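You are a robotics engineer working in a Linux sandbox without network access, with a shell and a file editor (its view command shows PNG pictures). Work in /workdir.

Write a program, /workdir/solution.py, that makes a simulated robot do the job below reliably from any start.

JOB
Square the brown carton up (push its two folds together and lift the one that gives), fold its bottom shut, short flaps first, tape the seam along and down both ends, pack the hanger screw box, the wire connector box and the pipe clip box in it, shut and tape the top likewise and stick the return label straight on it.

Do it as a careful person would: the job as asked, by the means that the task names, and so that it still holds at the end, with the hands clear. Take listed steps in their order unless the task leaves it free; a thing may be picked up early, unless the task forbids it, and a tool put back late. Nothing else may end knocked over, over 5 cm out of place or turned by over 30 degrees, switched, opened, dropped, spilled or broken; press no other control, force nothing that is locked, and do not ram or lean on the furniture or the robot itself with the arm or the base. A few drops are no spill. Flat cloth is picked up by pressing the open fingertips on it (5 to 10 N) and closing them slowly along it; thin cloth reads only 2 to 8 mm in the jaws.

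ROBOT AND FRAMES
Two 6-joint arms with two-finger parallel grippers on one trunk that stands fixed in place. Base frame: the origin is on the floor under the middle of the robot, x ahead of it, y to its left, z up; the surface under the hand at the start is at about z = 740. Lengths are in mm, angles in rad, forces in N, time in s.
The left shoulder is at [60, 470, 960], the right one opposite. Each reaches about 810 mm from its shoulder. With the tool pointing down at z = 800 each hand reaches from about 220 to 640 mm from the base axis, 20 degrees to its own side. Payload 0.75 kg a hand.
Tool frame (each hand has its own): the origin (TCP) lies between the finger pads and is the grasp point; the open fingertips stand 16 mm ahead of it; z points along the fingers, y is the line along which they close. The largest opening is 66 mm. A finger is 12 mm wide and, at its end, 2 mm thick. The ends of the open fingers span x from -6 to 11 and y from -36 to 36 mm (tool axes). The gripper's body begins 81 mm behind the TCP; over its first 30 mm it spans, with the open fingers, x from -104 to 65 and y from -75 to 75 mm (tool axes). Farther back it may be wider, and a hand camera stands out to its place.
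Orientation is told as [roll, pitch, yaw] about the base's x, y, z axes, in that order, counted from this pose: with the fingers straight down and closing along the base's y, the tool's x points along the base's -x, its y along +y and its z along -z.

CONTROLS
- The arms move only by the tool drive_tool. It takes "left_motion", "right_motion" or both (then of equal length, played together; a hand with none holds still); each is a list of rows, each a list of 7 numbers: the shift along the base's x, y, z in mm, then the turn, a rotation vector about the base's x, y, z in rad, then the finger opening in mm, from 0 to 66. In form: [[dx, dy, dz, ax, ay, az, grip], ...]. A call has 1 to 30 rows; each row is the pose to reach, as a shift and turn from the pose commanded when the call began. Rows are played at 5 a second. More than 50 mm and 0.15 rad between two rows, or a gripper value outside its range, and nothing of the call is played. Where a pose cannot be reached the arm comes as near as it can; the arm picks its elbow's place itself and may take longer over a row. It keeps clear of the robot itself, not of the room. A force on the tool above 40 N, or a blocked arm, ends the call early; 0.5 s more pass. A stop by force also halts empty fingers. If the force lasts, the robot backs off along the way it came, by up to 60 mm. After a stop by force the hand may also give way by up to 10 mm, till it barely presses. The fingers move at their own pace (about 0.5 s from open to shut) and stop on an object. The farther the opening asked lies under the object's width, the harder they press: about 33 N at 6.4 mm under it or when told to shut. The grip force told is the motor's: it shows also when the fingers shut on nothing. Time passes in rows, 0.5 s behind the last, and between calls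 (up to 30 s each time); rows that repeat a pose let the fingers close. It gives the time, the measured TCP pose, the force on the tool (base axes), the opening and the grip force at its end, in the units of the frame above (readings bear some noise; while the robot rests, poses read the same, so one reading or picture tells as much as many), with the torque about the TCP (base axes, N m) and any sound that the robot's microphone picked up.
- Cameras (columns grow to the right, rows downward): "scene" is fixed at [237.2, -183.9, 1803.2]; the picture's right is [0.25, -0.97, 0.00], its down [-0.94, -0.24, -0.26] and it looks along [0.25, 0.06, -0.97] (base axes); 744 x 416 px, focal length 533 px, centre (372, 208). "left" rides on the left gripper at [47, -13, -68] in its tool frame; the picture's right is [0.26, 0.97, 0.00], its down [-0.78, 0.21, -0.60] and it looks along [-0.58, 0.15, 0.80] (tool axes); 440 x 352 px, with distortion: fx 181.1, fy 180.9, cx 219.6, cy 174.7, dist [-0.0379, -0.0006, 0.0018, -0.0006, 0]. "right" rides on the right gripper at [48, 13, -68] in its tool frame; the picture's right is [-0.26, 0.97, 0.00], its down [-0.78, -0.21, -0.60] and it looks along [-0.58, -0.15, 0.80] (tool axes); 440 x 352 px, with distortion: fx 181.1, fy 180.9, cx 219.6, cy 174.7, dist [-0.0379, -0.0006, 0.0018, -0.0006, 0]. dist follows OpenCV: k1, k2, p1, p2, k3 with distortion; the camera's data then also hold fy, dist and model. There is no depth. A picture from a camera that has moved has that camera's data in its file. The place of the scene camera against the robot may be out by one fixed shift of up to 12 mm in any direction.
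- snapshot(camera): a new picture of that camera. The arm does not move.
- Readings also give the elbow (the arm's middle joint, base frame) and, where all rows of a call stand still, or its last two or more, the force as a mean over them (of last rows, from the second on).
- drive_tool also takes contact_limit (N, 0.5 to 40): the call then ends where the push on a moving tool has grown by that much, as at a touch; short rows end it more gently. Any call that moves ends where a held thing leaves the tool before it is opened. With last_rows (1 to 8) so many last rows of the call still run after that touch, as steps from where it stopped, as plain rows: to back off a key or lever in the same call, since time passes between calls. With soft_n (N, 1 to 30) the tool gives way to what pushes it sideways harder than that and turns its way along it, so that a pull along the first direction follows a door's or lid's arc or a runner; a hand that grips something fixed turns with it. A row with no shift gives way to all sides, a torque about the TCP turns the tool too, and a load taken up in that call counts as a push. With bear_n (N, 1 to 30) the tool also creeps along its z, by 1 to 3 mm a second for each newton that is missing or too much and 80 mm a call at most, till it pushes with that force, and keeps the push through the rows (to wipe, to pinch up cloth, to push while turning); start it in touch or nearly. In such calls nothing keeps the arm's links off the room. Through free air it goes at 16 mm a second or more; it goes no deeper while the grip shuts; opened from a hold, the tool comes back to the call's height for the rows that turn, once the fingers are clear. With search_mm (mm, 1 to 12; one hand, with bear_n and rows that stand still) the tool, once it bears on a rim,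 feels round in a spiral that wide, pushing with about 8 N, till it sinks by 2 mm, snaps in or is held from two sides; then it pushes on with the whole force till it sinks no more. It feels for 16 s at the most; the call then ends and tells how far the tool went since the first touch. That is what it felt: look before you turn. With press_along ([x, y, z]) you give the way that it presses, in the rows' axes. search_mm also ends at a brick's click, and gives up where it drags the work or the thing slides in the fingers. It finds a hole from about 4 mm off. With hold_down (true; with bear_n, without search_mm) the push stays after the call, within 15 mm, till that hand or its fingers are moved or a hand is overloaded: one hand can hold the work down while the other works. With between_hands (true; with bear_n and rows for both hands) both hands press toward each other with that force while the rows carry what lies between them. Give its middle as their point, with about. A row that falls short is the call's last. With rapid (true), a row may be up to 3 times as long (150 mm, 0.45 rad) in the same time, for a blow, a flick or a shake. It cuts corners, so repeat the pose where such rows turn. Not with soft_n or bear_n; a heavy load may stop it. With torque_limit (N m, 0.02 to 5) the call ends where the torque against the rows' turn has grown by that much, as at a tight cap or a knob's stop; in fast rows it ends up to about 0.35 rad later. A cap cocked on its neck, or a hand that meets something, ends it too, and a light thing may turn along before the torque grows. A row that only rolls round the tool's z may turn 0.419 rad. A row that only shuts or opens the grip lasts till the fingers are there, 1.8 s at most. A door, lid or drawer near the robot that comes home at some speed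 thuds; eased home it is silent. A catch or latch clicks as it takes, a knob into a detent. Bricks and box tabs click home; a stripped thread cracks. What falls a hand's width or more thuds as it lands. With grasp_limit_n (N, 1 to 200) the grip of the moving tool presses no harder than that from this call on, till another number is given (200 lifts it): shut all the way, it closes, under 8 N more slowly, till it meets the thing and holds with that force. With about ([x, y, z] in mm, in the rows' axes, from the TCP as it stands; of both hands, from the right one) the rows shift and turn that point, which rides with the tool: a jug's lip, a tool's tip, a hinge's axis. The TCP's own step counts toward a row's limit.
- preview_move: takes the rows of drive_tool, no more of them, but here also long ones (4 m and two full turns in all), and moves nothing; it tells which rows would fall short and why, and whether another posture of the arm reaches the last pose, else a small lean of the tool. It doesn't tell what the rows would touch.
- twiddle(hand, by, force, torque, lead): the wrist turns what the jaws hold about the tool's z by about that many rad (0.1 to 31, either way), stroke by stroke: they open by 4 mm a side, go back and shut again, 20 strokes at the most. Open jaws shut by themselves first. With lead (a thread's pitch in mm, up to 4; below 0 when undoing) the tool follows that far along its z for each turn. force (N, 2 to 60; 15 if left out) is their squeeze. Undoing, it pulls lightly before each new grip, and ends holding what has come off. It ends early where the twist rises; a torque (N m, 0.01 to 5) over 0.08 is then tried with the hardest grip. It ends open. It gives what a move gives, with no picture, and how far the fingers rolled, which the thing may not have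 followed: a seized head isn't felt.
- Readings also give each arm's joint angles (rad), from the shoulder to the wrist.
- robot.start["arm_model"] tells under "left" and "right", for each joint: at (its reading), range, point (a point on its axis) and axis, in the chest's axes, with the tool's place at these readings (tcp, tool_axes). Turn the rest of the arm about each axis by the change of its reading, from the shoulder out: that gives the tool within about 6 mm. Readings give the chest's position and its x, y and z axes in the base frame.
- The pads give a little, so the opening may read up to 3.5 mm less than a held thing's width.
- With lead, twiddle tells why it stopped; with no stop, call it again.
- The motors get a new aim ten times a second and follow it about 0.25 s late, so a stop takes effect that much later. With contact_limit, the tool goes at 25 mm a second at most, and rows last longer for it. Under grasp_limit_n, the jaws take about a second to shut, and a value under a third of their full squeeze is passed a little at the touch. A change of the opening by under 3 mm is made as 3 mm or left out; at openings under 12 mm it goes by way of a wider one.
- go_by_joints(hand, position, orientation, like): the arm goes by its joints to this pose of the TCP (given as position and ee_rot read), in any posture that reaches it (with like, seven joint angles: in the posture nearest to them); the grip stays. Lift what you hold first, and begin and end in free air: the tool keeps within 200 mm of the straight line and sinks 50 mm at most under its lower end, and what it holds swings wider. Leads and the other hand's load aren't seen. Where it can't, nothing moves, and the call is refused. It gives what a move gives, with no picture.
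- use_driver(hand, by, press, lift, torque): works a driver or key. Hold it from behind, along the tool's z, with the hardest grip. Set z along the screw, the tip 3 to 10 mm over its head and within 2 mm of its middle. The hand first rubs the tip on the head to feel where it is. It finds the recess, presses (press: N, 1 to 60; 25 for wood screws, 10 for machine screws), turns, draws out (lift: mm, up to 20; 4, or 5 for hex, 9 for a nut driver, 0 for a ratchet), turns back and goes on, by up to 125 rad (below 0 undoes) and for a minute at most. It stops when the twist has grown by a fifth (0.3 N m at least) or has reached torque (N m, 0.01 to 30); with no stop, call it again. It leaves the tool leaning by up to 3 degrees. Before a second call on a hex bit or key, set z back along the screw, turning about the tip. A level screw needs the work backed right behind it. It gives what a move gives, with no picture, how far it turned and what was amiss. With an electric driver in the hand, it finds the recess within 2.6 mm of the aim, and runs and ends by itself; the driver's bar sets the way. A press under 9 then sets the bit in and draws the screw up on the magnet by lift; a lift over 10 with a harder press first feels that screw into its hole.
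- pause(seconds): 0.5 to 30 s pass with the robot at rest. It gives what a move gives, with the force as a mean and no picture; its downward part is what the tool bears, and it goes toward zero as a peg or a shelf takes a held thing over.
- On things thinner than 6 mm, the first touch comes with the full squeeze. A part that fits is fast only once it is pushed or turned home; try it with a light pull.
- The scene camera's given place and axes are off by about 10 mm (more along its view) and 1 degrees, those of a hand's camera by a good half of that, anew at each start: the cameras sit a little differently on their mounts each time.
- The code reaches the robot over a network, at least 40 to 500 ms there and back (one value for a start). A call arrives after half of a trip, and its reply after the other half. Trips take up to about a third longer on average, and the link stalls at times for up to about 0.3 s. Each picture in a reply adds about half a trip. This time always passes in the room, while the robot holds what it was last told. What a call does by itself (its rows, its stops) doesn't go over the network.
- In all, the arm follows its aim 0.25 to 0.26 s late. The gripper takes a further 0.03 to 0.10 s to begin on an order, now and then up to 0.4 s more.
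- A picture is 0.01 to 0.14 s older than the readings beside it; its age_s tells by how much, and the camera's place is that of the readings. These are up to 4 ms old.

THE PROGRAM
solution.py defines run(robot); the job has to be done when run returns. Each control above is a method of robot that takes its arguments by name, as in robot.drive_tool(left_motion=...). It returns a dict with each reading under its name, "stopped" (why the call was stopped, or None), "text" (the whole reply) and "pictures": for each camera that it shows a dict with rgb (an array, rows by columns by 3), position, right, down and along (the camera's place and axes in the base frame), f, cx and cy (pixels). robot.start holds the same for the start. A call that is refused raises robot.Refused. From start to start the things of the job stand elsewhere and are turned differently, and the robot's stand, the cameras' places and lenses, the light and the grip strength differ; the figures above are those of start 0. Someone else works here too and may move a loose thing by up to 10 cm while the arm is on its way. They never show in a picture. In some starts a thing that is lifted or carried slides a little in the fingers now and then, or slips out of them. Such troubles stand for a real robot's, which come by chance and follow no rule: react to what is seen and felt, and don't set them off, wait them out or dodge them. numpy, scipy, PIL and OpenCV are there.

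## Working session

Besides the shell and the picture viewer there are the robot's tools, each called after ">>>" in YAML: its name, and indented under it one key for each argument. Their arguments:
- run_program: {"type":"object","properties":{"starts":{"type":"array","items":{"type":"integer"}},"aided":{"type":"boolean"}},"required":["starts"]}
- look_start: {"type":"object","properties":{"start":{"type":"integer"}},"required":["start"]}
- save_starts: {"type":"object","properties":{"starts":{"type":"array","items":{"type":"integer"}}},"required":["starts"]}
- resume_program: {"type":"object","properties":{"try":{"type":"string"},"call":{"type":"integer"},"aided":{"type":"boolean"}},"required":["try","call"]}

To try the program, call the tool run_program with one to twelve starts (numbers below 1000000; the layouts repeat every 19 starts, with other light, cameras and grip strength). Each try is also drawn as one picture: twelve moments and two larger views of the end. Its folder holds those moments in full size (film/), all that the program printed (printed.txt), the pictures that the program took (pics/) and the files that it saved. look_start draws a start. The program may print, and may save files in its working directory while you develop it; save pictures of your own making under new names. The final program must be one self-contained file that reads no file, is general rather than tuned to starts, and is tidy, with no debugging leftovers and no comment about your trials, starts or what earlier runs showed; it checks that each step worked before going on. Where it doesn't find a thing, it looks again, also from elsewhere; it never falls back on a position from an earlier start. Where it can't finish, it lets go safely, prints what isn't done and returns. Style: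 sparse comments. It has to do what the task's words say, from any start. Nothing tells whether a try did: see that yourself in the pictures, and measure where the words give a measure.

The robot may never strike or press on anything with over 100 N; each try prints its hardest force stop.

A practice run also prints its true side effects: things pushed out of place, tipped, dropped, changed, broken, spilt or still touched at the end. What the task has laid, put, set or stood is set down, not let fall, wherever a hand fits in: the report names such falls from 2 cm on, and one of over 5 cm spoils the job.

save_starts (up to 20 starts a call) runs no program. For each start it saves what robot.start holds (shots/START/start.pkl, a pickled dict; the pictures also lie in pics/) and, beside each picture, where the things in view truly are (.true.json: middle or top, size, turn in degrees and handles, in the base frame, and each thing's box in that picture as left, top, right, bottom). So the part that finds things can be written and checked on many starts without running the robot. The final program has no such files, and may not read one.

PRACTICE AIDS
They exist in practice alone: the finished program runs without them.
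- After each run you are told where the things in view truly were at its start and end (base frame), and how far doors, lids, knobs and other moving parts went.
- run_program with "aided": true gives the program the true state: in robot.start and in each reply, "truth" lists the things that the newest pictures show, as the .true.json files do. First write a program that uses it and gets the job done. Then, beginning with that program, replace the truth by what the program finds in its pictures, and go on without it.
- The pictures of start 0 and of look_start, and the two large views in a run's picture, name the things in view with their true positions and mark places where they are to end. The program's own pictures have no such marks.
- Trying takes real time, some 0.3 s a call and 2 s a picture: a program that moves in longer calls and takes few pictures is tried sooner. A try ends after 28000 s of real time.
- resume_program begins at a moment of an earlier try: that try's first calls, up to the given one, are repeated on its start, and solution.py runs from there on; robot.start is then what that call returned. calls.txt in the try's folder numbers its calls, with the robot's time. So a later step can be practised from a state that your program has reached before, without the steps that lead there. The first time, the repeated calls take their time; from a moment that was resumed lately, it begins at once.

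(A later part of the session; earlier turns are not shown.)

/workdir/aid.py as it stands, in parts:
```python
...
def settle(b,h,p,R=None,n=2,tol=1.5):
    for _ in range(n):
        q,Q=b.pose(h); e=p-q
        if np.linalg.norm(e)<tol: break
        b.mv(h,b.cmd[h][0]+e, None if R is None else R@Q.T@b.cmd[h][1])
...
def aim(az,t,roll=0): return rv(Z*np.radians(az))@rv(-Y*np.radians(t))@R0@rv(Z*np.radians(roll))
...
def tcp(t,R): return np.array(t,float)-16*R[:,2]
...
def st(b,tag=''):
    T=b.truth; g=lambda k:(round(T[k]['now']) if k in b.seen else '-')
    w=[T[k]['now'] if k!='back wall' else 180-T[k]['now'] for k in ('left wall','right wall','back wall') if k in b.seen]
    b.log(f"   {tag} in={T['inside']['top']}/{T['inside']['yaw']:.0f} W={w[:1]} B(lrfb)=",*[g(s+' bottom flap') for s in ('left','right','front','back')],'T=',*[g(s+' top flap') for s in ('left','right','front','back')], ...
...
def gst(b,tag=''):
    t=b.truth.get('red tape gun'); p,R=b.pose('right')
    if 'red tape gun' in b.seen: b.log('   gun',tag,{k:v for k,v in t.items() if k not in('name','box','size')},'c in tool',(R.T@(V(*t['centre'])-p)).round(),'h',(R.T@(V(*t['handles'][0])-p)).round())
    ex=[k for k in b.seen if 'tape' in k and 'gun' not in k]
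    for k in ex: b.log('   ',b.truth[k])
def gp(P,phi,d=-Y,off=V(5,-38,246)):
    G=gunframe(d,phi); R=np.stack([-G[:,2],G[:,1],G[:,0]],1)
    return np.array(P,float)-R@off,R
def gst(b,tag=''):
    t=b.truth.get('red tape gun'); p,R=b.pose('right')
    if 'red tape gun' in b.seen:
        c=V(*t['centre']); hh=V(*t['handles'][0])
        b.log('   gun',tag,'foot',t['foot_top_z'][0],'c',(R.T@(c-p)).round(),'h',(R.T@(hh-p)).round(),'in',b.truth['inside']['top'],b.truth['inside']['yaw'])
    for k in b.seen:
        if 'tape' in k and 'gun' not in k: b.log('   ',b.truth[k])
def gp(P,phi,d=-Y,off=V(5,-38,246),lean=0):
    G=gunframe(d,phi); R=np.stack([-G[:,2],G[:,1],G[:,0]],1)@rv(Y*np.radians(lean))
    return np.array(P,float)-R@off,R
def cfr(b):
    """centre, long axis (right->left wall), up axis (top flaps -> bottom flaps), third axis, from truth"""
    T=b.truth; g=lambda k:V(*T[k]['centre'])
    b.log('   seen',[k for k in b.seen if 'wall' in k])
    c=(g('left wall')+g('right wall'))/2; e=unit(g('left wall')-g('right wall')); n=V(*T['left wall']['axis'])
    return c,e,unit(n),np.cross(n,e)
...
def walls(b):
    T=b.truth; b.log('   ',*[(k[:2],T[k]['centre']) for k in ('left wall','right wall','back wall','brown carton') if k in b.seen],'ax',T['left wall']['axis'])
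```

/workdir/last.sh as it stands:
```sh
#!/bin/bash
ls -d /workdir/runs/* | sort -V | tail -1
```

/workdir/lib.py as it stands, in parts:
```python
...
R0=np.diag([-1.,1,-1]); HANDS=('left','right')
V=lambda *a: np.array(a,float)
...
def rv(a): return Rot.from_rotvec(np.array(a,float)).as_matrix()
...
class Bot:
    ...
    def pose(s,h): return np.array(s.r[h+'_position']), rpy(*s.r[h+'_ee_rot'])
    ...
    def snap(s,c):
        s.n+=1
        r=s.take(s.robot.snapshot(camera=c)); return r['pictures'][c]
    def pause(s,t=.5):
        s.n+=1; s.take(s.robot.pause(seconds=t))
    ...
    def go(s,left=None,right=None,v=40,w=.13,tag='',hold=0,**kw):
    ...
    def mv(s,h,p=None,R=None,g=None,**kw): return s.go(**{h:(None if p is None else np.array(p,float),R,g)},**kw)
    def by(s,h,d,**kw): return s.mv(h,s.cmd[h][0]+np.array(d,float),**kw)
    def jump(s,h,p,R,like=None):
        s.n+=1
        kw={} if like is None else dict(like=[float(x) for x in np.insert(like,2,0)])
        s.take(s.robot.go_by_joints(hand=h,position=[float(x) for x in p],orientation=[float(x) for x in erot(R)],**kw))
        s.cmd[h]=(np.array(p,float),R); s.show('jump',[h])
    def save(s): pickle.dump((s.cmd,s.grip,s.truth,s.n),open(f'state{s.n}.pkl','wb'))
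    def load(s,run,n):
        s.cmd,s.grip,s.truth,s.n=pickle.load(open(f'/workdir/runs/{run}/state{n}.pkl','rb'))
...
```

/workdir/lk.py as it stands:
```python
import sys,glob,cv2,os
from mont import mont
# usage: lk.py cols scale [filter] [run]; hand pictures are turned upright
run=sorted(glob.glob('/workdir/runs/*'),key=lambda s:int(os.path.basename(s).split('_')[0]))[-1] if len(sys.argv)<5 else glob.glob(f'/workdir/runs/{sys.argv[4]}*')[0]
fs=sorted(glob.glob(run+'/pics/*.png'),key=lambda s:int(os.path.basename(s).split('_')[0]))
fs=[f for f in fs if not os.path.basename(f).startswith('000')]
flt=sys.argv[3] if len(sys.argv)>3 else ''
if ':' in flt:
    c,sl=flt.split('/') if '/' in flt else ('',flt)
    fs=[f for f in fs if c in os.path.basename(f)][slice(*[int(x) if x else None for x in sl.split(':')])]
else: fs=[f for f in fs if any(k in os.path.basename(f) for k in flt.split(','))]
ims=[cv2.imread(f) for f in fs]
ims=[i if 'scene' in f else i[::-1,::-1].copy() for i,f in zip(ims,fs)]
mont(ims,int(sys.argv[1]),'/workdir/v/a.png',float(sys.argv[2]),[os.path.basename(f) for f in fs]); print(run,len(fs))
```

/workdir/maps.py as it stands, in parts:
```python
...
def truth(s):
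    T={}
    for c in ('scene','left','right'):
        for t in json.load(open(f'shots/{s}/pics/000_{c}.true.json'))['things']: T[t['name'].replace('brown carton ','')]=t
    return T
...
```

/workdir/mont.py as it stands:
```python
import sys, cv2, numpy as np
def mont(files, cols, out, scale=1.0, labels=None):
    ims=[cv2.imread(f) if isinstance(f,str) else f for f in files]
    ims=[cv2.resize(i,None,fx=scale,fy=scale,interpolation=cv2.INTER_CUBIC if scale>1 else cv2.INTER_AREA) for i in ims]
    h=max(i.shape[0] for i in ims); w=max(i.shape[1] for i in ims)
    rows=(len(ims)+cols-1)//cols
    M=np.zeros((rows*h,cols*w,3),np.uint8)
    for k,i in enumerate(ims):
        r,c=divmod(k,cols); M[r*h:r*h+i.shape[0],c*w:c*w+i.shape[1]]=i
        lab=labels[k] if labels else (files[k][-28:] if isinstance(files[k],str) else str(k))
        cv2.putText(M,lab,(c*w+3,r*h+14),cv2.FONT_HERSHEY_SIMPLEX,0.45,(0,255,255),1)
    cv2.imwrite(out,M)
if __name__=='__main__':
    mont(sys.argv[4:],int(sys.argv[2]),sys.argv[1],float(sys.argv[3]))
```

>>> resume_program:
  try: "024_start5"
  call: 74
  aided: true

```text
start 5: the program ran to its end; ended at 163 s after 12 calls; force stops 1, the hardest at 40 N; side effects: none; picture: runs/025_start5/film.png
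truly, at the start (base frame, mm): hanger screw box middle [398.0, 162.0, 760.0], turned 84.0 degrees; brown carton inside top [475.0, -165.0, 828.0], turned -90.0 degrees; wire connector box middle [503.0, 227.0, 760.0], turned -74.0 degrees; pipe clip box middle [512.0, 92.0, 758.0], turned 139.0 degrees; return label middle [620.0, 80.0, 815.0], turned -90.0 degrees; brown carton left bottom flap middle [430.0, -130.0, 749.0], turned to 0.0 degrees (shut 90.0, open 0.0); brown carton front bottom flap middle [426.0, -165.0, 742.0], turned to 0.0 degrees (shut 90.0, open 0.0); brown carton left wall middle [520.0, -130.0, 749.0], turned to 2.0 degrees (shut 90.0, open 0.0); brown carton back bottom flap middle [426.0, -335.0, 752.0], turned to 0.0 degrees (shut 90.0, open 0.0); brown carton back wall middle [520.0, -335.0, 752.0], turned to 178.0 degrees (shut 90.0, open 0.0); brown carton left top flap middle [610.0, -130.0, 749.0], turned to 0.0 degrees (shut 90.0, open 0.0); brown carton front top flap middle [614.0, -165.0, 742.0], turned to 0.0 degrees (shut 90.0, open 0.0); label feeder middle [646.0, 80.0, 777.0], turned -90.0 degrees; brown carton back top flap middle [614.0, -335.0, 752.0], turned to 0.0 degrees (shut 90.0, open 0.0)
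truly, at the end (base frame, mm): brown carton middle [303.0, -88.0, 872.0], turned -95.0 degrees; hanger screw box middle [400.0, 419.0, 760.0], turned 0.0 degrees; brown carton inside top [388.0, -96.0, 919.0], turned -95.0 degrees; wire connector box middle [527.0, 419.0, 760.0], turned 0.0 degrees; pipe clip box middle [638.0, 399.0, 758.0], turned 179.0 degrees; return label middle [620.0, 80.0, 815.0], turned -90.0 degrees; brown carton left wall middle [400.0, 29.0, 875.0], turned to 92.8 degrees (shut 90.0, open 0.0); brown carton right wall middle [379.0, -213.0, 874.0], turned to 92.8 degrees (shut 90.0, open 0.0); brown carton left top flap middle [403.0, 28.0, 785.0], turned to 1.7 degrees (shut 90.0, open 0.0); brown carton right bottom flap middle [376.0, -213.0, 964.0], turned to -0.0 degrees (shut 90.0, open 0.0); brown carton right top flap middle [381.0, -213.0, 784.0], turned to 0.8 degrees (shut 90.0, open 0.0); brown carton left bottom flap middle [398.0, 29.0, 965.0], turned to 0.0 degrees (shut 90.0, open 0.0); brown carton front top flap middle [306.0, -89.0, 778.0], turned to 1.1 degrees (shut 90.0, open 0.0); brown carton back wall middle [476.0, -95.0, 877.0], turned to 87.2 degrees (shut 90.0, open 0.0); brown carton back top flap middle [479.0, -95.0, 783.0], turned to 0.2 degrees (shut 90.0, open 0.0); brown carton back bottom flap middle [474.0, -95.0, 971.0], turned to 0.0 degrees (shut 90.0, open 0.0)
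truly, parts that move: brown carton left bottom flap turns from 90 (shut) to 0 (open) degrees: 0 at the start, 0 to 0 on the way, 0 at the end; brown carton front bottom flap turns from 90 (shut) to 0 (open) degrees: 0 at the start, 0 to 0 on the way, 0 at the end; brown carton left wall turns from 90 (shut) to 0 (open) degrees: 2 at the start, 2 to 135 on the way, 92.8 at the end; brown carton back bottom flap turns from 90 (shut) to 0 (open) degrees: 0 at the start, 0 to 0 on the way, 0 at the end; brown carton back wall turns from 90 (shut) to 0 (open) degrees: 178 at the start, 45 to 178 on the way, 87.2 at the end; brown carton left top flap turns from 90 (shut) to 0 (open) degrees: 0 at the start, -0.3 to 4.7 on the way, 1.7 at the end; brown carton front top flap turns from 90 (shut) to 0 (open) degrees: 0 at the start, 0 to 1.9 on the way, 1.1 at the end; brown carton back top flap turns from 90 (shut) to 0 (open) degrees: 0 at the start, 0 to 0.2 on the way, 0.2 at the end
```

```bash
cd /workdir; cat $(./last.sh)/log.txt | cut -c1-200; python3 lk.py 3 0.6 /-3:
```

```text
   seen ['back wall', 'right wall', 'left wall']
#75  L p [412 107 836] e [-1.56  0.01 -0.04] lag [13  9  5] F [-6  3  5] g 66.0 0
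#75  R p [ 416 -215  848] e [ 1.55  0.01 -0.03] lag [ 3  1 -7] F [-7 -2  6] g 66.0 0
#77  L p [424 110 839] e [-1.57 -0.   -0.02] lag [14 10  6] F [-6  2  5] g 66.0 0
#78  R p [ 419 -209  840] e [ 1.56  0.01 -0.02] lag [ 2  1 -6] F [-6 -2  6] g 66.0 0
#79  L p [426  95 838] e [-1.58 -0.   -0.01] lag [11  7  7] F [-8  6  6] g 66.0 0
#79  R p [ 420 -192  841] e [ 1.57 -0.   -0.03] lag [ 1  2 -6] F [-7 -4  7] g 66.0 0
    in=[377.0, -41.0, 828.0]/-91 W=[85.7] B(lrfb)= 0 0 0 0 T= 0 1 - 0 bw [421.0, -177.0, 913.0]
#80  L p [432  93 838] e [-1.58 -0.01  0.  ] lag [6 0 7] F [-10  10   8] g 66.0 0
#80  R p [ 426 -191  841] e [ 1.57 -0.   -0.04] lag [-5  0 -7] F [-7 -8  6] g 66.0 0
    in=[377.0, -41.0, 828.0]/-91 W=[88.8] B(lrfb)= 0 0 0 0 T= 0 1 - 0 bw [426.0, -174.0, 913.0]
    ('le', [431.0, 69.0, 829.0]) ('ri', [426.0, -174.0, 829.0]) ('ba', [428.0, -54.0, 915.0]) ('br', [428.0, -51.0, 742.0]) ax [-1.0, 0.02, 0.0]
#81 carry L p [440  76 912] e [-1.56  0.01  0.04] lag [-14   0  23] F [ 9  7 -9] g 65.8 0
#81 carry R p [ 425 -210  923] e [ 1.57  0.01 -0.07] lag [-16   0   1] F [ 8 -9 -9] g 66.0 0
    ('le', [440.0, 50.0, 902.0]) ('ri', [426.0, -193.0, 910.0]) ('ba', [433.0, -73.0, 993.0]) ('br', [433.0, -70.0, 819.0]) ax [-1.0, 0.06, 0.01]
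#82 carry L p [423  58 904] e [-0.56  1.54  1.06] lag [-15   0  13] F [ 4 10 -2] g 65.6 0
#82 carry R p [ 402 -226  928] e [-0.43  1.56 -2.06] lag [-11   0   0] F [ 5 -9 -7] g 66.0 0
    in=[393.0, -89.0, 959.0]/-96 W=[97.6] B(lrfb)= 0 0 0 0 T= 0 1 - 0 bw [471.0, -200.0, 951.0]
    ('le', [414.0, 30.0, 888.0]) ('ri', [387.0, -206.0, 939.0]) ('ba', [486.0, -84.0, 926.0]) ('br', [315.0, -93.0, 901.0]) ax [-0.15, 0.22, 0.96]
#84 carry L p [412  54 857] e [-0.34  1.56  1.27] lag [-4  0  5] F [-6  9  8] g 66.0 0
#84 carry R p [ 396 -229  881] e [ 0.07  1.56 -1.55] lag [-5  0 -8] F [-8 -6  6] g 66.0 0
    in=[393.0, -94.0, 927.0]/-95 W=[95.3] B(lrfb)= 0 0 - 0 T= 5 1 1 0 bw [468.0, -209.0, 893.0]
    ('le', [405.0, 31.0, 874.0]) ('ri', [383.0, -211.0, 891.0]) ('ba', [481.0, -90.0, 884.0]) ('br', [307.0, -90.0, 880.0]) ax [-0.03, 0.07, 1.0]
#85  L p [393  74 859] e [-1.91  1.54 -0.38] lag [20 30 -2] F [  5 -11   7] g 66.0 0
#85  R p [ 393 -268  881] e [-0.59  1.56 -2.19] lag [  2 -11   0] F [ 1  1 -6] g 66.0 0
    in=[388.0, -96.0, 919.0]/-95 W=[92.8] B(lrfb)= 0 0 - 0 T= 2 1 1 0 bw [464.0, -215.0, 876.0]
    ('le', [400.0, 29.0, 875.0]) ('ri', [379.0, -213.0, 874.0]) ('ba', [476.0, -95.0, 877.0]) ('br', [303.0, -88.0, 872.0]) ax [-0.03, 0.0, 1.0]
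/workdir/runs/025_start5 3
```

View /workdir/v/a.png

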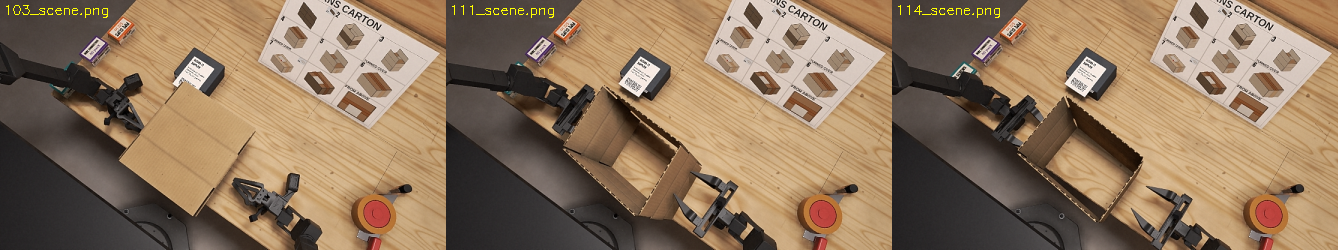

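```bash
cd /workdir; ls runs/025_start5/*.pkl; cat >> aid.py <<'E'
def take_gun(b):
    h='right'
    b.jump(h,V(380,-640,1000),R0); b.mv(h,g=50); b.snap('right')
    t=b.truth['red tape gun']; G=rv(Z*np.radians(t['yaw'])); u=G[:,0]
    c=V(*t['handles'][0])-7*u-2*Z; R=G@R0
    b.mv(h,c+V(0,0,50),R); settle(b,h,c+V(0,0,50),R,1); b.by(h,[0,0,-50],v=15); b.mv(h,g=0,hold=4,grasp_limit_n=200)
    b.go(right=[(c+20*u+100*Z,R),(c+70*u+200*Z,R),(c+70*u+300*Z,R)],v=20); gst(b)
    b.mv(h,grasp_limit_n=10,g=0,hold=8); gst(b); b.mv(h,grasp_limit_n=200,g=0,hold=5); gst(b)
def gunoff(b):
    t=b.truth['red tape gun']; p,R=b.pose('right'); c=R.T@(V(*t['centre'])-p); hh=R.T@(V(*t['handles'][0])-p)
    return hh+V(0,-36,225)
E
cat > exp.py <<'E'
from aid import *
def run(robot):
    b=Bot(robot); b.load('025_start5',86); h='right'
    c,e,n,m=cfr(b)
    b.by(h,[0,-80,150]); take_gun(b); b.save()
    off=V(5,-38,246); W=c-e*135
    b.go(right=[gp(W-e*150-Z*0,110,V(1,0,0),off,-3),gp(W-e*60,110,e,off,-3)],v=25); gst(b); b.snap('scene')
    b.go(right=gp(W-e*10,110,e,off,-3),v=8); gst(b); walls(b)
    b.go(right=gp(W+e*25,110,e,off,-3),v=3); gst(b); walls(b); b.snap('right'); b.save()
    b.by(h,[0,0,40],v=3); gst(b); walls(b)
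    b.by(h,-e*90,v=4); gst(b); walls(b); b.snap('scene'); b.snap('right')
E
```

```text
runs/025_start5/state80.pkl
runs/025_start5/state84.pkl
runs/025_start5/state86.pkl
```

>>> resume_program:
  try: "025_start5"
  call: 86
  aided: true

```text
start 5: the program ran to its end; ended at 202 s after 20 calls; force stops 0; side effects: rt gun is still touched; picture: runs/026_start5/film.png
truly, at the start (base frame, mm): hanger screw box middle [398.0, 162.0, 760.0], turned 84.0 degrees; brown carton inside top [475.0, -165.0, 828.0], turned -90.0 degrees; wire connector box middle [503.0, 227.0, 760.0], turned -74.0 degrees; pipe clip box middle [512.0, 92.0, 758.0], turned 139.0 degrees; return label middle [620.0, 80.0, 815.0], turned -90.0 degrees; brown carton left bottom flap middle [430.0, -130.0, 749.0], turned to 0.0 degrees (shut 90.0, open 0.0); brown carton front bottom flap middle [426.0, -165.0, 742.0], turned to 0.0 degrees (shut 90.0, open 0.0); brown carton left wall middle [520.0, -130.0, 749.0], turned to 2.0 degrees (shut 90.0, open 0.0); brown carton back bottom flap middle [426.0, -335.0, 752.0], turned to 0.0 degrees (shut 90.0, open 0.0); brown carton back wall middle [520.0, -335.0, 752.0], turned to 178.0 degrees (shut 90.0, open 0.0); brown carton left top flap middle [610.0, -130.0, 749.0], turned to 0.0 degrees (shut 90.0, open 0.0); brown carton front top flap middle [614.0, -165.0, 742.0], turned to 0.0 degrees (shut 90.0, open 0.0); label feeder middle [646.0, 80.0, 777.0], turned -90.0 degrees; brown carton back top flap middle [614.0, -335.0, 752.0], turned to 0.0 degrees (shut 90.0, open 0.0)
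truly, at the end (base frame, mm): brown carton middle [305.0, -65.0, 872.0], turned -95.0 degrees; hanger screw box middle [400.0, 419.0, 760.0], turned 0.0 degrees; brown carton inside top [390.0, -73.0, 919.0], turned -95.0 degrees; wire connector box middle [527.0, 419.0, 760.0], turned 0.0 degrees; pipe clip box middle [638.0, 399.0, 758.0], turned 179.0 degrees; return label middle [620.0, 80.0, 815.0], turned -90.0 degrees; brown carton left wall middle [402.0, 43.0, 875.0], turned to 86.1 degrees (shut 90.0, open 0.0); brown carton left top flap middle [404.0, 41.0, 785.0], turned to 1.6 degrees (shut 90.0, open 0.0); brown carton left bottom flap middle [399.0, 43.0, 965.0], turned to 0.0 degrees (shut 90.0, open 0.0); red tape gun middle [358.0, -390.0, 1012.0], turned 102.0 degrees; brown carton front top flap middle [308.0, -66.0, 778.0], turned to 1.1 degrees (shut 90.0, open 0.0); brown carton back wall middle [476.0, -92.0, 877.0], turned to 93.9 degrees (shut 90.0, open 0.0); brown carton front bottom flap middle [302.0, -65.0, 966.0], turned to 0.0 degrees (shut 90.0, open 0.0); brown carton back top flap middle [479.0, -92.0, 783.0], turned to 0.2 degrees (shut 90.0, open 0.0); brown carton back bottom flap middle [474.0, -92.0, 971.0], turned to 0.0 degrees (shut 90.0, open 0.0); brown carton right bottom flap middle [377.0, -200.0, 964.0], turned to -0.0 degrees (shut 90.0, open 0.0)
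truly, parts that move: brown carton left bottom flap turns from 90 (shut) to 0 (open) degrees: 0 at the start, 0 to 0 on the way, 0 at the end; brown carton front bottom flap turns from 90 (shut) to 0 (open) degrees: 0 at the start, 0 to 0 on the way, 0 at the end; brown carton left wall turns from 90 (shut) to 0 (open) degrees: 2 at the start, 2 to 97.6 on the way, 86.1 at the end; brown carton back bottom flap turns from 90 (shut) to 0 (open) degrees: 0 at the start, 0 to 0 on the way, 0 at the end; brown carton back wall turns from 90 (shut) to 0 (open) degrees: 178 at the start, 82.4 to 178 on the way, 93.9 at the end; brown carton left top flap turns from 90 (shut) to 0 (open) degrees: 0 at the start, -0.3 to 4.7 on the way, 1.6 at the end; brown carton front top flap turns from 90 (shut) to 0 (open) degrees: 0 at the start, 0 to 1.1 on the way, 1.1 at the end; brown carton back top flap turns from 90 (shut) to 0 (open) degrees: 0 at the start, 0 to 0.2 on the way, 0.2 at the end
```

```bash
cd /workdir; cat $(./last.sh)/log.txt | cut -c1-200; python3 lk.py 2 0.8 /-4:
```

```text
   seen ['left wall', 'right wall', 'back wall']
#87  R p [ 397 -349 1030] e [-1.54  1.56 -3.14] lag [ -2 -10   1] F [-1  1 -6] g 66.0 0
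#88 jump R p [ 377 -637  987] e [0.03 0.04 0.  ] lag [ 3 -3 13] F [ 0  0 -4] g 66.0 0
#89  R p [ 378 -638  987] e [0.02 0.03 0.  ] lag [ 2 -2 13] F [ 4 -2 -4] g 50.0 0
#91  R p [ 440 -628  813] e [0.01 0.02 0.17] lag [ 8 -2  4] F [-9  4  2] g 50.0 0
#92  R p [ 449 -632  816] e [-0.   -0.    0.18] lag [ 7 -1  6] F [-9  4  2] g 50.0 0
#93  R p [ 454 -634  770] e [-0.01 -0.02  0.18] lag [1 2 2] F [ 2 -1  4] g 50.0 0
#94  R p [ 455 -634  769] e [-0.01 -0.02  0.18] lag [1 1 2] F [ 2 -2  7] g 21.6 33
#95  R p [ 517 -618 1055] e [0.01 0.03 0.17] lag [ 0  0 12] F [-17   6 -12] g 21.6 33
   gun  foot 793.0 c [-34.  20. 103.] h [-9.  1. 14.] in [388.0, -96.0, 919.0] -95.0
#96  R p [ 517 -619 1056] e [0.01 0.03 0.17] lag [ 0  1 12] F [-15   5 -10] g 21.8 11
   gun  foot 789.0 c [ -6.  21. 111.] h [-9.  2. 17.] in [388.0, -96.0, 919.0] -95.0
#97  R p [ 517 -619 1056] e [0.01 0.03 0.17] lag [ 0  1 11] F [-18   6 -12] g 21.6 32
   gun  foot 789.0 c [ -6.  21. 111.] h [-9.  1. 17.] in [388.0, -96.0, 919.0] -95.0
#98  R p [ 368 -407 1083] e [-0.34 -0.07  3.07] lag [3 1 8] F [-10   1 -10] g 21.6 32
   gun  foot 807.0 c [-10.  16. 110.] h [-8.  0. 17.] in [388.0, -96.0, 919.0] -95.0
#100  R p [ 371 -358 1084] e [-0.34 -0.07  3.07] lag [3 2 8] F [-8 -2 -9] g 21.6 32
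   gun  foot 807.0 c [-11.  18. 110.] h [-7.  1. 17.] in [388.0, -96.0, 919.0] -95.0
    ('le', [400.0, 29.0, 875.0]) ('ba', [476.0, -95.0, 877.0]) ('br', [303.0, -88.0, 872.0]) ax [-0.03, 0.0, 1.0]
#101  R p [ 374 -326 1082] e [-0.33 -0.07  3.07] lag [3 4 9] F [-9 -4 -9] g 21.6 32
   gun  foot 806.0 c [-10.  20. 110.] h [-8.  1. 16.] in [390.0, -75.0, 919.0] -95.0
    ('le', [402.0, 41.0, 874.0]) ('ba', [477.0, -93.0, 876.0]) ('br', [305.0, -67.0, 872.0]) ax [-0.02, 0.0, 1.0]
#103  R p [ 377 -325 1122] e [-0.33 -0.07  3.07] lag [1 3 9] F [-11  -3 -12] g 21.6 32
   gun  foot 845.0 c [-10.  19. 110.] h [-7.  2. 17.] in [390.0, -73.0, 919.0] -95.0
    ('le', [402.0, 43.0, 875.0]) ('ba', [476.0, -92.0, 877.0]) ('br', [305.0, -65.0, 872.0]) ax [-0.03, 0.0, 1.0]
#104  R p [ 375 -411 1121] e [-0.34 -0.07  3.08] lag [-5  0 11] F [11  1  0] g 21.6 32
   gun  foot 845.0 c [-10.  17. 110.] h [-7.  0. 16.] in [390.0, -73.0, 919.0] -95.0
    ('le', [402.0, 43.0, 875.0]) ('ba', [476.0, -92.0, 877.0]) ('br', [305.0, -65.0, 872.0]) ax [-0.03, 0.0, 1.0]
/workdir/runs/026_start5 4
```

View /workdir/v/a.png

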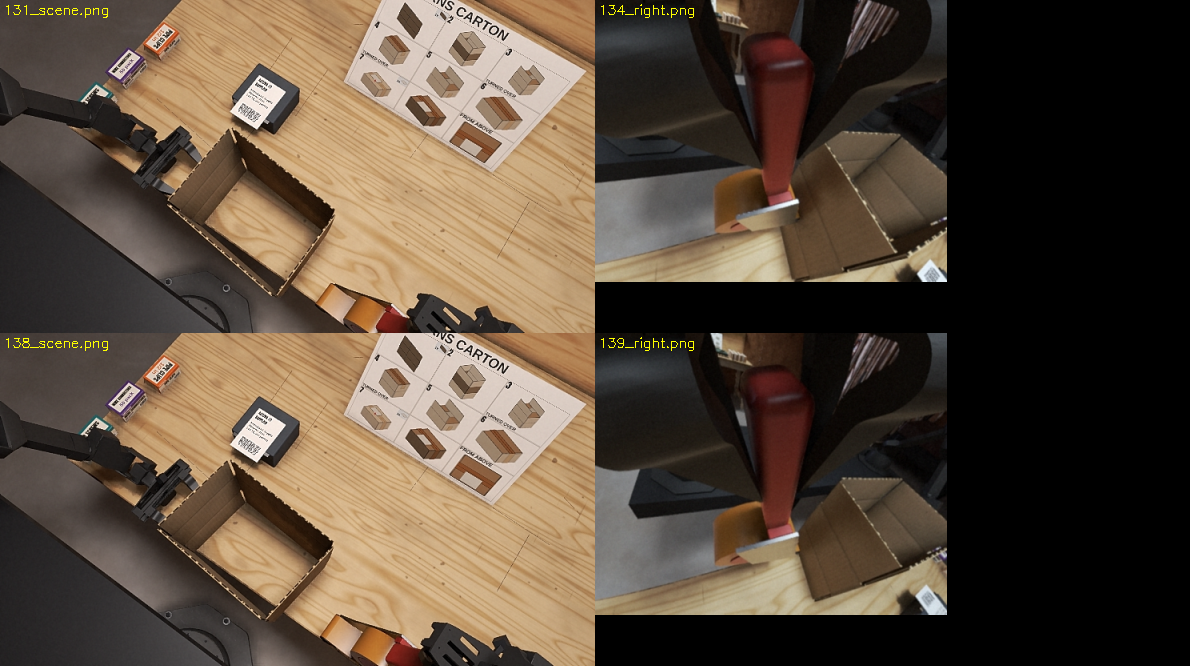

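```bash
cd /workdir; ls runs/026_start5/*.pkl; cat > exp.py <<'E'
from aid import *
def run(robot):
    b=Bot(robot); b.load('026_start5',102); h='right'
    e=V(.087,.996,0)
    b.by('left',-e*20+Z*15,v=5); walls(b)
    for i in range(3):
        b.by(h,e*10,v=3); gst(b); walls(b)
    b.snap('right')
    b.by(h,[0,0,40],v=2); gst(b); walls(b)
    b.by(h,-e*110,v=4); gst(b); walls(b); b.snap('scene'); b.snap('right')
E
```

```text
runs/026_start5/state102.pkl
runs/026_start5/state97.pkl
```

>>> resume_program:
  try: "026_start5"
  call: 102
  aided: true

```text
start 5: the program ran to its end; ended at 209 s after 9 calls; force stops 0; side effects: none; picture: runs/027_start5/film.png
truly, at the start (base frame, mm): hanger screw box middle [398.0, 162.0, 760.0], turned 84.0 degrees; brown carton inside top [475.0, -165.0, 828.0], turned -90.0 degrees; wire connector box middle [503.0, 227.0, 760.0], turned -74.0 degrees; pipe clip box middle [512.0, 92.0, 758.0], turned 139.0 degrees; return label middle [620.0, 80.0, 815.0], turned -90.0 degrees; brown carton left bottom flap middle [430.0, -130.0, 749.0], turned to 0.0 degrees (shut 90.0, open 0.0); brown carton front bottom flap middle [426.0, -165.0, 742.0], turned to 0.0 degrees (shut 90.0, open 0.0); brown carton left wall middle [520.0, -130.0, 749.0], turned to 2.0 degrees (shut 90.0, open 0.0); brown carton back bottom flap middle [426.0, -335.0, 752.0], turned to 0.0 degrees (shut 90.0, open 0.0); brown carton back wall middle [520.0, -335.0, 752.0], turned to 178.0 degrees (shut 90.0, open 0.0); brown carton left top flap middle [610.0, -130.0, 749.0], turned to 0.0 degrees (shut 90.0, open 0.0); brown carton front top flap middle [614.0, -165.0, 742.0], turned to 0.0 degrees (shut 90.0, open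 0.0); label feeder middle [646.0, 80.0, 777.0], turned -90.0 degrees; brown carton back top flap middle [614.0, -335.0, 752.0], turned to 0.0 degrees (shut 90.0, open 0.0)
truly, at the end (base frame, mm): brown carton middle [303.0, -88.0, 872.0], turned -95.0 degrees; hanger screw box middle [400.0, 419.0, 760.0], turned 0.0 degrees; brown carton inside top [388.0, -96.0, 919.0], turned -95.0 degrees; wire connector box middle [527.0, 419.0, 760.0], turned 0.0 degrees; pipe clip box middle [638.0, 399.0, 758.0], turned 179.0 degrees; return label middle [620.0, 80.0, 815.0], turned -90.0 degrees; brown carton left wall middle [400.0, 29.0, 875.0], turned to 92.8 degrees (shut 90.0, open 0.0); brown carton left top flap middle [403.0, 28.0, 785.0], turned to 1.7 degrees (shut 90.0, open 0.0); brown carton left bottom flap middle [398.0, 29.0, 965.0], turned to 0.0 degrees (shut 90.0, open 0.0); brown carton front top flap middle [306.0, -89.0, 778.0], turned to 1.1 degrees (shut 90.0, open 0.0); brown carton back wall middle [476.0, -95.0, 877.0], turned to 87.2 degrees (shut 90.0, open 0.0); brown carton front bottom flap middle [300.0, -88.0, 966.0], turned to 0.0 degrees (shut 90.0, open 0.0); brown carton back top flap middle [479.0, -95.0, 783.0], turned to 0.2 degrees (shut 90.0, open 0.0); brown carton right bottom flap middle [376.0, -213.0, 964.0], turned to -0.0 degrees (shut 90.0, open 0.0); brown carton back bottom flap middle [474.0, -95.0, 971.0], turned to 0.0 degrees (shut 90.0, open 0.0); brown carton right wall middle [379.0, -213.0, 874.0], turned to 92.8 degrees (shut 90.0, open 0.0)
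truly, parts that move: brown carton left bottom flap turns from 90 (shut) to 0 (open) degrees: 0 at the start, 0 to 0 on the way, 0 at the end; brown carton front bottom flap turns from 90 (shut) to 0 (open) degrees: 0 at the start, 0 to 0 on the way, 0 at the end; brown carton left wall turns from 90 (shut) to 0 (open) degrees: 2 at the start, 2 to 92.8 on the way, 92.8 at the end; brown carton back bottom flap turns from 90 (shut) to 0 (open) degrees: 0 at the start, 0 to 0 on the way, 0 at the end; brown carton back wall turns from 90 (shut) to 0 (open) degrees: 178 at the start, 87.2 to 178 on the way, 87.2 at the end; brown carton left top flap turns from 90 (shut) to 0 (open) degrees: 0 at the start, 0 to 1.7 on the way, 1.7 at the end; brown carton front top flap turns from 90 (shut) to 0 (open) degrees: 0 at the start, 0 to 1.1 on the way, 1.1 at the end; brown carton back top flap turns from 90 (shut) to 0 (open) degrees: 0 at the start, 0 to 0.2 on the way, 0.2 at the end
```

```bash
cd /workdir; cat $(./last.sh)/log.txt | cut -c1-200; python3 lk.py 3 0.7 /-3:
```

```text
#103  L p [388  59 863] e [-1.11  1.55  0.42] lag [23 25  9] F [ 0  1 -7] g 66.0 0
    ('le', [400.0, 29.0, 875.0]) ('ri', [379.0, -213.0, 874.0]) ('ba', [476.0, -95.0, 877.0]) ('br', [303.0, -88.0, 872.0]) ax [-0.03, 0.0, 1.0]
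#104  R p [ 314 -315  908] e [-0.32 -0.05  2.83] lag [ 64   4 184] F [-7 -4  0] g 0.0 26
    ('le', [400.0, 29.0, 875.0]) ('ri', [379.0, -213.0, 874.0]) ('ba', [476.0, -95.0, 877.0]) ('br', [303.0, -88.0, 872.0]) ax [-0.03, 0.0, 1.0]
#105  R p [ 315 -305  907] e [-0.32 -0.05  2.83] lag [ 64   4 184] F [-8 -4  0] g 0.0 26
    ('le', [400.0, 29.0, 875.0]) ('ri', [379.0, -213.0, 874.0]) ('ba', [476.0, -95.0, 877.0]) ('br', [303.0, -88.0, 872.0]) ax [-0.03, 0.0, 1.0]
#106  R p [ 316 -296  908] e [-0.32 -0.05  2.83] lag [ 64   4 184] F [-7 -3  0] g 0.0 26
    ('le', [400.0, 29.0, 875.0]) ('ri', [379.0, -213.0, 874.0]) ('ba', [476.0, -95.0, 877.0]) ('br', [303.0, -88.0, 872.0]) ax [-0.03, 0.0, 1.0]
#108  R p [ 317 -294  942] e [-0.31 -0.06  2.83] lag [ 63   3 190] F [ 1  1 -8] g 0.0 26
    ('le', [400.0, 29.0, 875.0]) ('ri', [379.0, -213.0, 874.0]) ('ba', [476.0, -95.0, 877.0]) ('br', [303.0, -88.0, 872.0]) ax [-0.03, 0.0, 1.0]
#109  R p [ 312 -402  948] e [-0.33 -0.04  2.83] lag [ 59   1 184] F [ 9  1 -1] g 0.0 26
    ('le', [400.0, 29.0, 875.0]) ('ri', [379.0, -213.0, 874.0]) ('ba', [476.0, -95.0, 877.0]) ('br', [303.0, -88.0, 872.0]) ax [-0.03, 0.0, 1.0]
/workdir/runs/027_start5 3
```

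View /workdir/v/a.png

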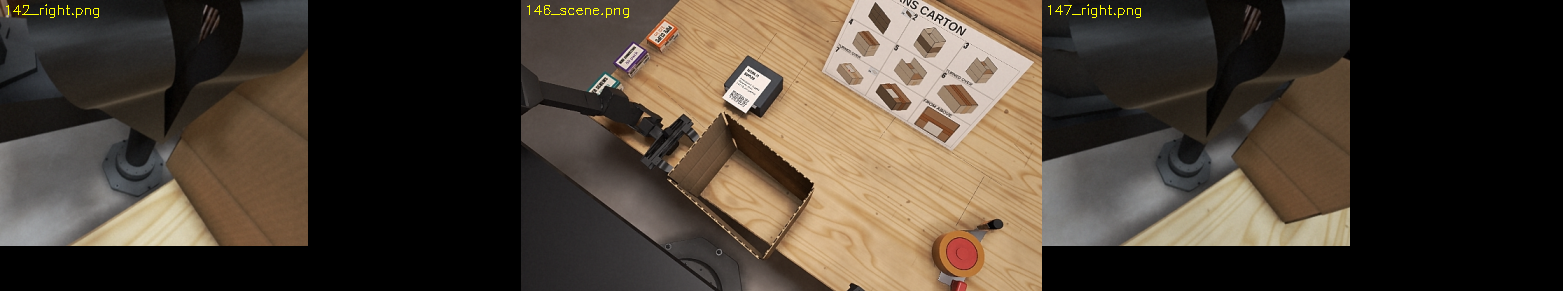

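```bash
cd /workdir; sed -n '84,106p' runs/026_start5/calls.txt | cut -c1-150; echo; sed -n '84,106p' runs/027_start5/calls.txt | cut -c1-150; cat runs/027_start5/printed.txt | head
```

```text
84 160.6 s drive_tool
85 162.6 s drive_tool
86 162.7 s snapshot
87 164.4 s drive_tool
88 166.8 s go_by_joints
89 167.8 s drive_tool
90 167.9 s snapshot
91 169.6 s drive_tool
92 170.4 s drive_tool
93 171.9 s drive_tool
94 173.7 s drive_tool
95 177.5 s drive_tool
96 179.9 s drive_tool
97 181.8 s drive_tool
98 187.8 s drive_tool
99 187.9 s snapshot
100 190.0 s drive_tool
101 193.0 s drive_tool
102 193.1 s snapshot
103 196.6 s drive_tool
104 201.8 s drive_tool
105 202.0 s snapshot
106 202.1 s snapshot

84 160.6 s drive_tool
85 162.6 s drive_tool
86 162.7 s snapshot
87 164.4 s drive_tool
88 166.8 s go_by_joints
89 167.8 s drive_tool
90 167.9 s snapshot
91 169.6 s drive_tool
92 170.4 s drive_tool
93 171.9 s drive_tool
94 173.7 s drive_tool
95 176.3 s drive_tool
96 178.8 s drive_tool
97 180.6 s drive_tool
98 186.4 s drive_tool
99 186.5 s snapshot
100 188.6 s drive_tool
101 191.7 s drive_tool
102 191.8 s snapshot
103 193.5 s drive_tool
104 194.9 s drive_tool
105 196.3 s drive_tool
106 197.7 s drive_tool
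```

```bash
cd /workdir; cat > exp.py <<'E'
from aid import *
def run(robot):
    b=Bot(robot); b.load('025_start5',86); h='right'
    c,e,n,m=cfr(b)
    b.by(h,[0,-80,150]); take_gun(b); b.save()
    if b.r['right_opening']<10: return
    b.by('left',-e*32+Z*15,v=5); walls(b)
    off=V(-5,-34,243); W=c-e*135
    b.go(right=[gp(W-e*150-Z*0,110,V(1,0,0),off,0),gp(W-e*40,110,e,off,0)],v=25); gst(b)
    for i in range(5):
        b.by(h,e*15,v=3); gst(b); walls(b)
    b.snap('right'); b.snap('left')
    b.by(h,[0,0,40],v=2); gst(b); walls(b)
    b.by(h,-e*130,v=4); gst(b); walls(b); b.snap('scene'); b.snap('right')
E
```

```text
(no output)
```

>>> resume_program:
  try: "025_start5"
  call: 86
  aided: true

```text
start 5: the program ran to its end; ended at 212 s after 25 calls; force stops 0; side effects: rt carton left is still touched; rt gun is still touched; picture: runs/028_start5/film.png
truly, at the start (base frame, mm): hanger screw box middle [398.0, 162.0, 760.0], turned 84.0 degrees; brown carton inside top [475.0, -165.0, 828.0], turned -90.0 degrees; wire connector box middle [503.0, 227.0, 760.0], turned -74.0 degrees; pipe clip box middle [512.0, 92.0, 758.0], turned 139.0 degrees; return label middle [620.0, 80.0, 815.0], turned -90.0 degrees; brown carton left bottom flap middle [430.0, -130.0, 749.0], turned to 0.0 degrees (shut 90.0, open 0.0); brown carton front bottom flap middle [426.0, -165.0, 742.0], turned to 0.0 degrees (shut 90.0, open 0.0); brown carton left wall middle [520.0, -130.0, 749.0], turned to 2.0 degrees (shut 90.0, open 0.0); brown carton back bottom flap middle [426.0, -335.0, 752.0], turned to 0.0 degrees (shut 90.0, open 0.0); brown carton back wall middle [520.0, -335.0, 752.0], turned to 178.0 degrees (shut 90.0, open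 0.0); brown carton left top flap middle [610.0, -130.0, 749.0], turned to 0.0 degrees (shut 90.0, open 0.0); brown carton front top flap middle [614.0, -165.0, 742.0], turned to 0.0 degrees (shut 90.0, open 0.0); label feeder middle [646.0, 80.0, 777.0], turned -90.0 degrees; brown carton back top flap middle [614.0, -335.0, 752.0], turned to 0.0 degrees (shut 90.0, open 0.0)
truly, at the end (base frame, mm): brown carton middle [310.0, -83.0, 872.0], turned -93.0 degrees; hanger screw box middle [400.0, 419.0, 760.0], turned 0.0 degrees; brown carton inside top [395.0, -87.0, 919.0], turned -93.0 degrees; wire connector box middle [527.0, 419.0, 760.0], turned 0.0 degrees; pipe clip box middle [638.0, 399.0, 758.0], turned 179.0 degrees; return label middle [620.0, 80.0, 815.0], turned -90.0 degrees; brown carton left wall middle [402.0, 35.0, 875.0], turned to 90.5 degrees (shut 90.0, open 0.0); brown carton left top flap middle [405.0, 35.0, 785.0], turned to 1.0 degrees (shut 90.0, open 0.0); brown carton left bottom flap middle [400.0, 35.0, 964.0], turned to 0.0 degrees (shut 90.0, open 0.0); red tape gun middle [362.0, -404.0, 1008.0], turned 88.0 degrees; brown carton front top flap middle [313.0, -83.0, 778.0], turned to 1.1 degrees (shut 90.0, open 0.0); brown carton back wall middle [483.0, -90.0, 877.0], turned to 89.5 degrees (shut 90.0, open 0.0); brown carton back top flap middle [485.0, -90.0, 783.0], turned to 0.2 degrees (shut 90.0, open 0.0); brown carton front bottom flap middle [307.0, -83.0, 966.0], turned to 0.0 degrees (shut 90.0, open 0.0); brown carton back bottom flap middle [481.0, -90.0, 970.0], turned to 0.0 degrees (shut 90.0, open 0.0); brown carton right wall middle [391.0, -208.0, 874.0], turned to 90.5 degrees (shut 90.0, open 0.0)
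truly, parts that move: brown carton left bottom flap turns from 90 (shut) to 0 (open) degrees: 0 at the start, 0 to 0 on the way, 0 at the end; brown carton front bottom flap turns from 90 (shut) to 0 (open) degrees: 0 at the start, 0 to 0 on the way, 0 at the end; brown carton left wall turns from 90 (shut) to 0 (open) degrees: 2 at the start, 2 to 92.8 on the way, 90.5 at the end; brown carton back bottom flap turns from 90 (shut) to 0 (open) degrees: 0 at the start, 0 to 0 on the way, 0 at the end; brown carton back wall turns from 90 (shut) to 0 (open) degrees: 178 at the start, 87.2 to 178 on the way, 89.5 at the end; brown carton left top flap turns from 90 (shut) to 0 (open) degrees: 0 at the start, 0 to 1.7 on the way, 1 at the end; brown carton front top flap turns from 90 (shut) to 0 (open) degrees: 0 at the start, 0 to 1.1 on the way, 1.1 at the end; brown carton back top flap turns from 90 (shut) to 0 (open) degrees: 0 at the start, 0 to 0.2 on the way, 0.2 at the end
```

```bash
cd /workdir; cat $(./last.sh)/log.txt | cut -c1-200 | tail -n +8; python3 lk.py 2 0.7 /-4:
```

```text
#94  R p [ 455 -633  769] e [-0.01 -0.01  0.18] lag [1 2 2] F [ 3 -2  6] g 21.6 33
#95  R p [ 516 -619 1055] e [0.01 0.03 0.17] lag [ 1  1 12] F [-17   5 -12] g 21.6 33
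   gun  foot 795.0 c [-37.  20. 102.] h [-9.  1. 12.] in [388.0, -96.0, 919.0] -95.0
#96  R p [ 517 -619 1056] e [0.01 0.03 0.17] lag [ 0  1 12] F [-13   4  -9] g 21.8 11
   gun  foot 788.0 c [ -3.  20. 111.] h [-8.  2. 17.] in [388.0, -96.0, 919.0] -95.0
#97  R p [ 518 -619 1055] e [0.01 0.03 0.17] lag [-1  1 12] F [-2  0 -4] g 21.6 32
   gun  foot 788.0 c [ -3.  20. 111.] h [-7.  2. 17.] in [388.0, -96.0, 919.0] -95.0
#98  L p [396  59 857] e [0.08 1.55 1.64] lag [14 12 15] F [-3  4  0] g 66.0 0
    ('le', [400.0, 29.0, 875.0]) ('ri', [379.0, -213.0, 874.0]) ('ba', [476.0, -95.0, 877.0]) ('br', [303.0, -88.0, 872.0]) ax [-0.03, 0.0, 1.0]
#99  R p [ 368 -384 1080] e [-0.34 -0.02  3.05] lag [ 2  2 10] F [ -8   0 -11] g 21.6 33
   gun  foot 804.0 c [ -8.  17. 111.] h [-7.  1. 17.] in [388.0, -96.0, 919.0] -95.0
#100  R p [ 367 -369 1081] e [-0.34 -0.02  3.06] lag [4 3 9] F [-10  -1  -9] g 21.6 32
   gun  foot 805.0 c [ -7.  17. 110.] h [-7.  0. 17.] in [388.0, -96.0, 919.0] -95.0
    ('le', [400.0, 29.0, 875.0]) ('ba', [476.0, -95.0, 877.0]) ('br', [303.0, -88.0, 872.0]) ax [-0.03, 0.0, 1.0]
#101  R p [ 368 -355 1082] e [-0.34 -0.03  3.06] lag [3 4 8] F [-9 -2 -9] g 21.6 32
   gun  foot 806.0 c [ -7.  18. 111.] h [-7.  1. 17.] in [388.0, -96.0, 919.0] -95.0
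    ('le', [400.0, 29.0, 875.0]) ('ba', [476.0, -95.0, 877.0]) ('br', [303.0, -88.0, 872.0]) ax [-0.03, 0.0, 1.0]
#102  R p [ 370 -340 1081] e [-0.34 -0.02  3.06] lag [3 4 9] F [-8 -3 -9] g 21.6 32
   gun  foot 805.0 c [ -7.  19. 110.] h [-7.  1. 17.] in [389.0, -95.0, 919.0] -95.0
    ('le', [401.0, 30.0, 874.0]) ('ba', [477.0, -95.0, 876.0]) ('br', [303.0, -88.0, 872.0]) ax [-0.02, 0.0, 1.0]
#103  R p [ 373 -329 1080] e [-0.33 -0.02  3.05] lag [ 2  7 10] F [-10  -5  -9] g 21.6 32
   gun  foot 803.0 c [ -7.  21. 110.] h [-7.  1. 18.] in [389.0, -89.0, 919.0] -95.0
    ('le', [402.0, 34.0, 874.0]) ('ba', [477.0, -95.0, 876.0]) ('br', [304.0, -81.0, 872.0]) ax [-0.02, 0.0, 1.0]
#104  R p [ 375 -317 1080] e [-0.32 -0.02  3.05] lag [ 1 11 10] F [-10  -7  -8] g 22.0 33
   gun  foot 803.0 c [ -8.  25. 110.] h [-7.  2. 18.] in [390.0, -88.0, 919.0] -95.0
    ('le', [403.0, 34.0, 874.0]) ('ba', [478.0, -94.0, 877.0]) ('br', [305.0, -80.0, 872.0]) ax [-0.03, 0.0, 1.0]
#107  R p [ 377 -314 1120] e [-0.33 -0.02  3.04] lag [-1  7 10] F [ -8  -4 -13] g 22.2 33
   gun  foot 843.0 c [ -6.  27. 109.] h [-7.  2. 17.] in [396.0, -86.0, 919.0] -93.0
    ('le', [403.0, 36.0, 874.0]) ('ba', [484.0, -89.0, 876.0]) ('br', [310.0, -82.0, 872.0]) ax [-0.02, 0.0, 1.0]
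#109  R p [ 369 -424 1120] e [-0.34 -0.03  3.05] lag [0 0 0] F [ 8  1 -3] g 21.6 33
   !!  {'right hand out of reach, approached as far as the arm can': 'row 1 (row 1: joint 6 at its end (1 is at the shoulder); short by 6.0 mm and 0.0 rad)'}
   gun  foot 843.0 c [ -5.  19. 112.] h [-6. -0. 18.] in [395.0, -87.0, 919.0] -93.0
    ('le', [402.0, 35.0, 875.0]) ('ri', [391.0, -208.0, 874.0]) ('ba', [483.0, -90.0, 877.0]) ('br', [310.0, -83.0, 872.0]) ax [-0.03, 0.0, 1.0]
/workdir/runs/028_start5 4
```

View /workdir/v/a.png

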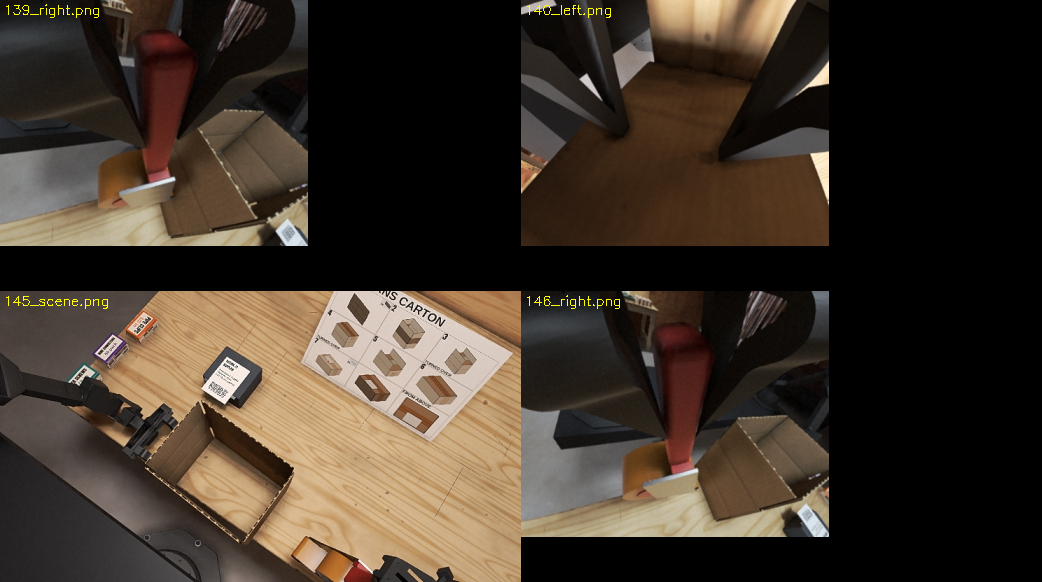

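```bash
cd /workdir; cat >> aid.py <<'E'
def flap_pt(c,n,half,zh,r,a,off=5):
    """n: outward normal of the wall"""
    a=np.radians(a); return c+n*half+Z*zh+r*(np.cos(a)*Z-np.sin(a)*n)+off*(np.cos(a)*n+np.sin(a)*Z)
def az(v): return np.degrees(np.arctan2(v[1],v[0]))
def home(b,h,p,R):
    b.jump(h,p,R)
E
cat > exp.py <<'E'
from aid import *
def run(robot):
    b=Bot(robot); b.load('025_start5',86)
    c,e,n,m=cfr(b); e[2]=0; f=np.cross(e,Z); S=dict(left=1,right=-1)
    b.go(**{h:(b.cmd[h][0]+S[h]*e*40+Z*130,None) for h in HANDS})
    R={h:aim(az(-S[h]*e),27) for h in HANDS}
    for h in HANDS: b.jump(h,tcp(flap_pt(c,S[h]*e,120,47,60,0,35),R[h]),R[h])
    def arc(a0,a1,r=58):
        b.go(**{h:[(tcp(flap_pt(c,S[h]*e,120,47,r,a),R[h]),R[h]) for a in np.linspace(a0,a1,int(abs(a1-a0)/7)+1)] for h in HANDS}); st(b,a1)
    arc(0,90); b.snap('scene'); arc(90,130); b.snap('scene'); arc(130,70); b.go(**{h:(b.cmd[h][0]+Z*90,None) for h in HANDS}); b.snap('scene'); st(b); b.pause(10); st(b); walls(b); b.save()
    c,e,n,m=cfr(b); e[2]=0; f=np.cross(e,Z)
    R={h:aim(az(-S[h]*e),35) for h in HANDS}; N=dict(left=-f,right=f); E=dict(left=50*e,right=-70*e)
    def pt(h,a,off=5): return (tcp(flap_pt(c+E[h],N[h],85,51,66,a,off)+N[h]*35,R[h]),R[h])
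    b.go(**{h:[(pt(h,0,25)[0]+Z*70,R[h]),pt(h,0,25)] for h in HANDS}); b.snap('scene')
    for a0,a1 in ((0,45),(45,90)):
        b.go(**{h:[pt(h,a) for a in np.linspace(a0,a1,8)] for h in HANDS}); st(b,a1); b.snap('scene')
    walls(b); b.save()
E
```

```text
(no output)
```

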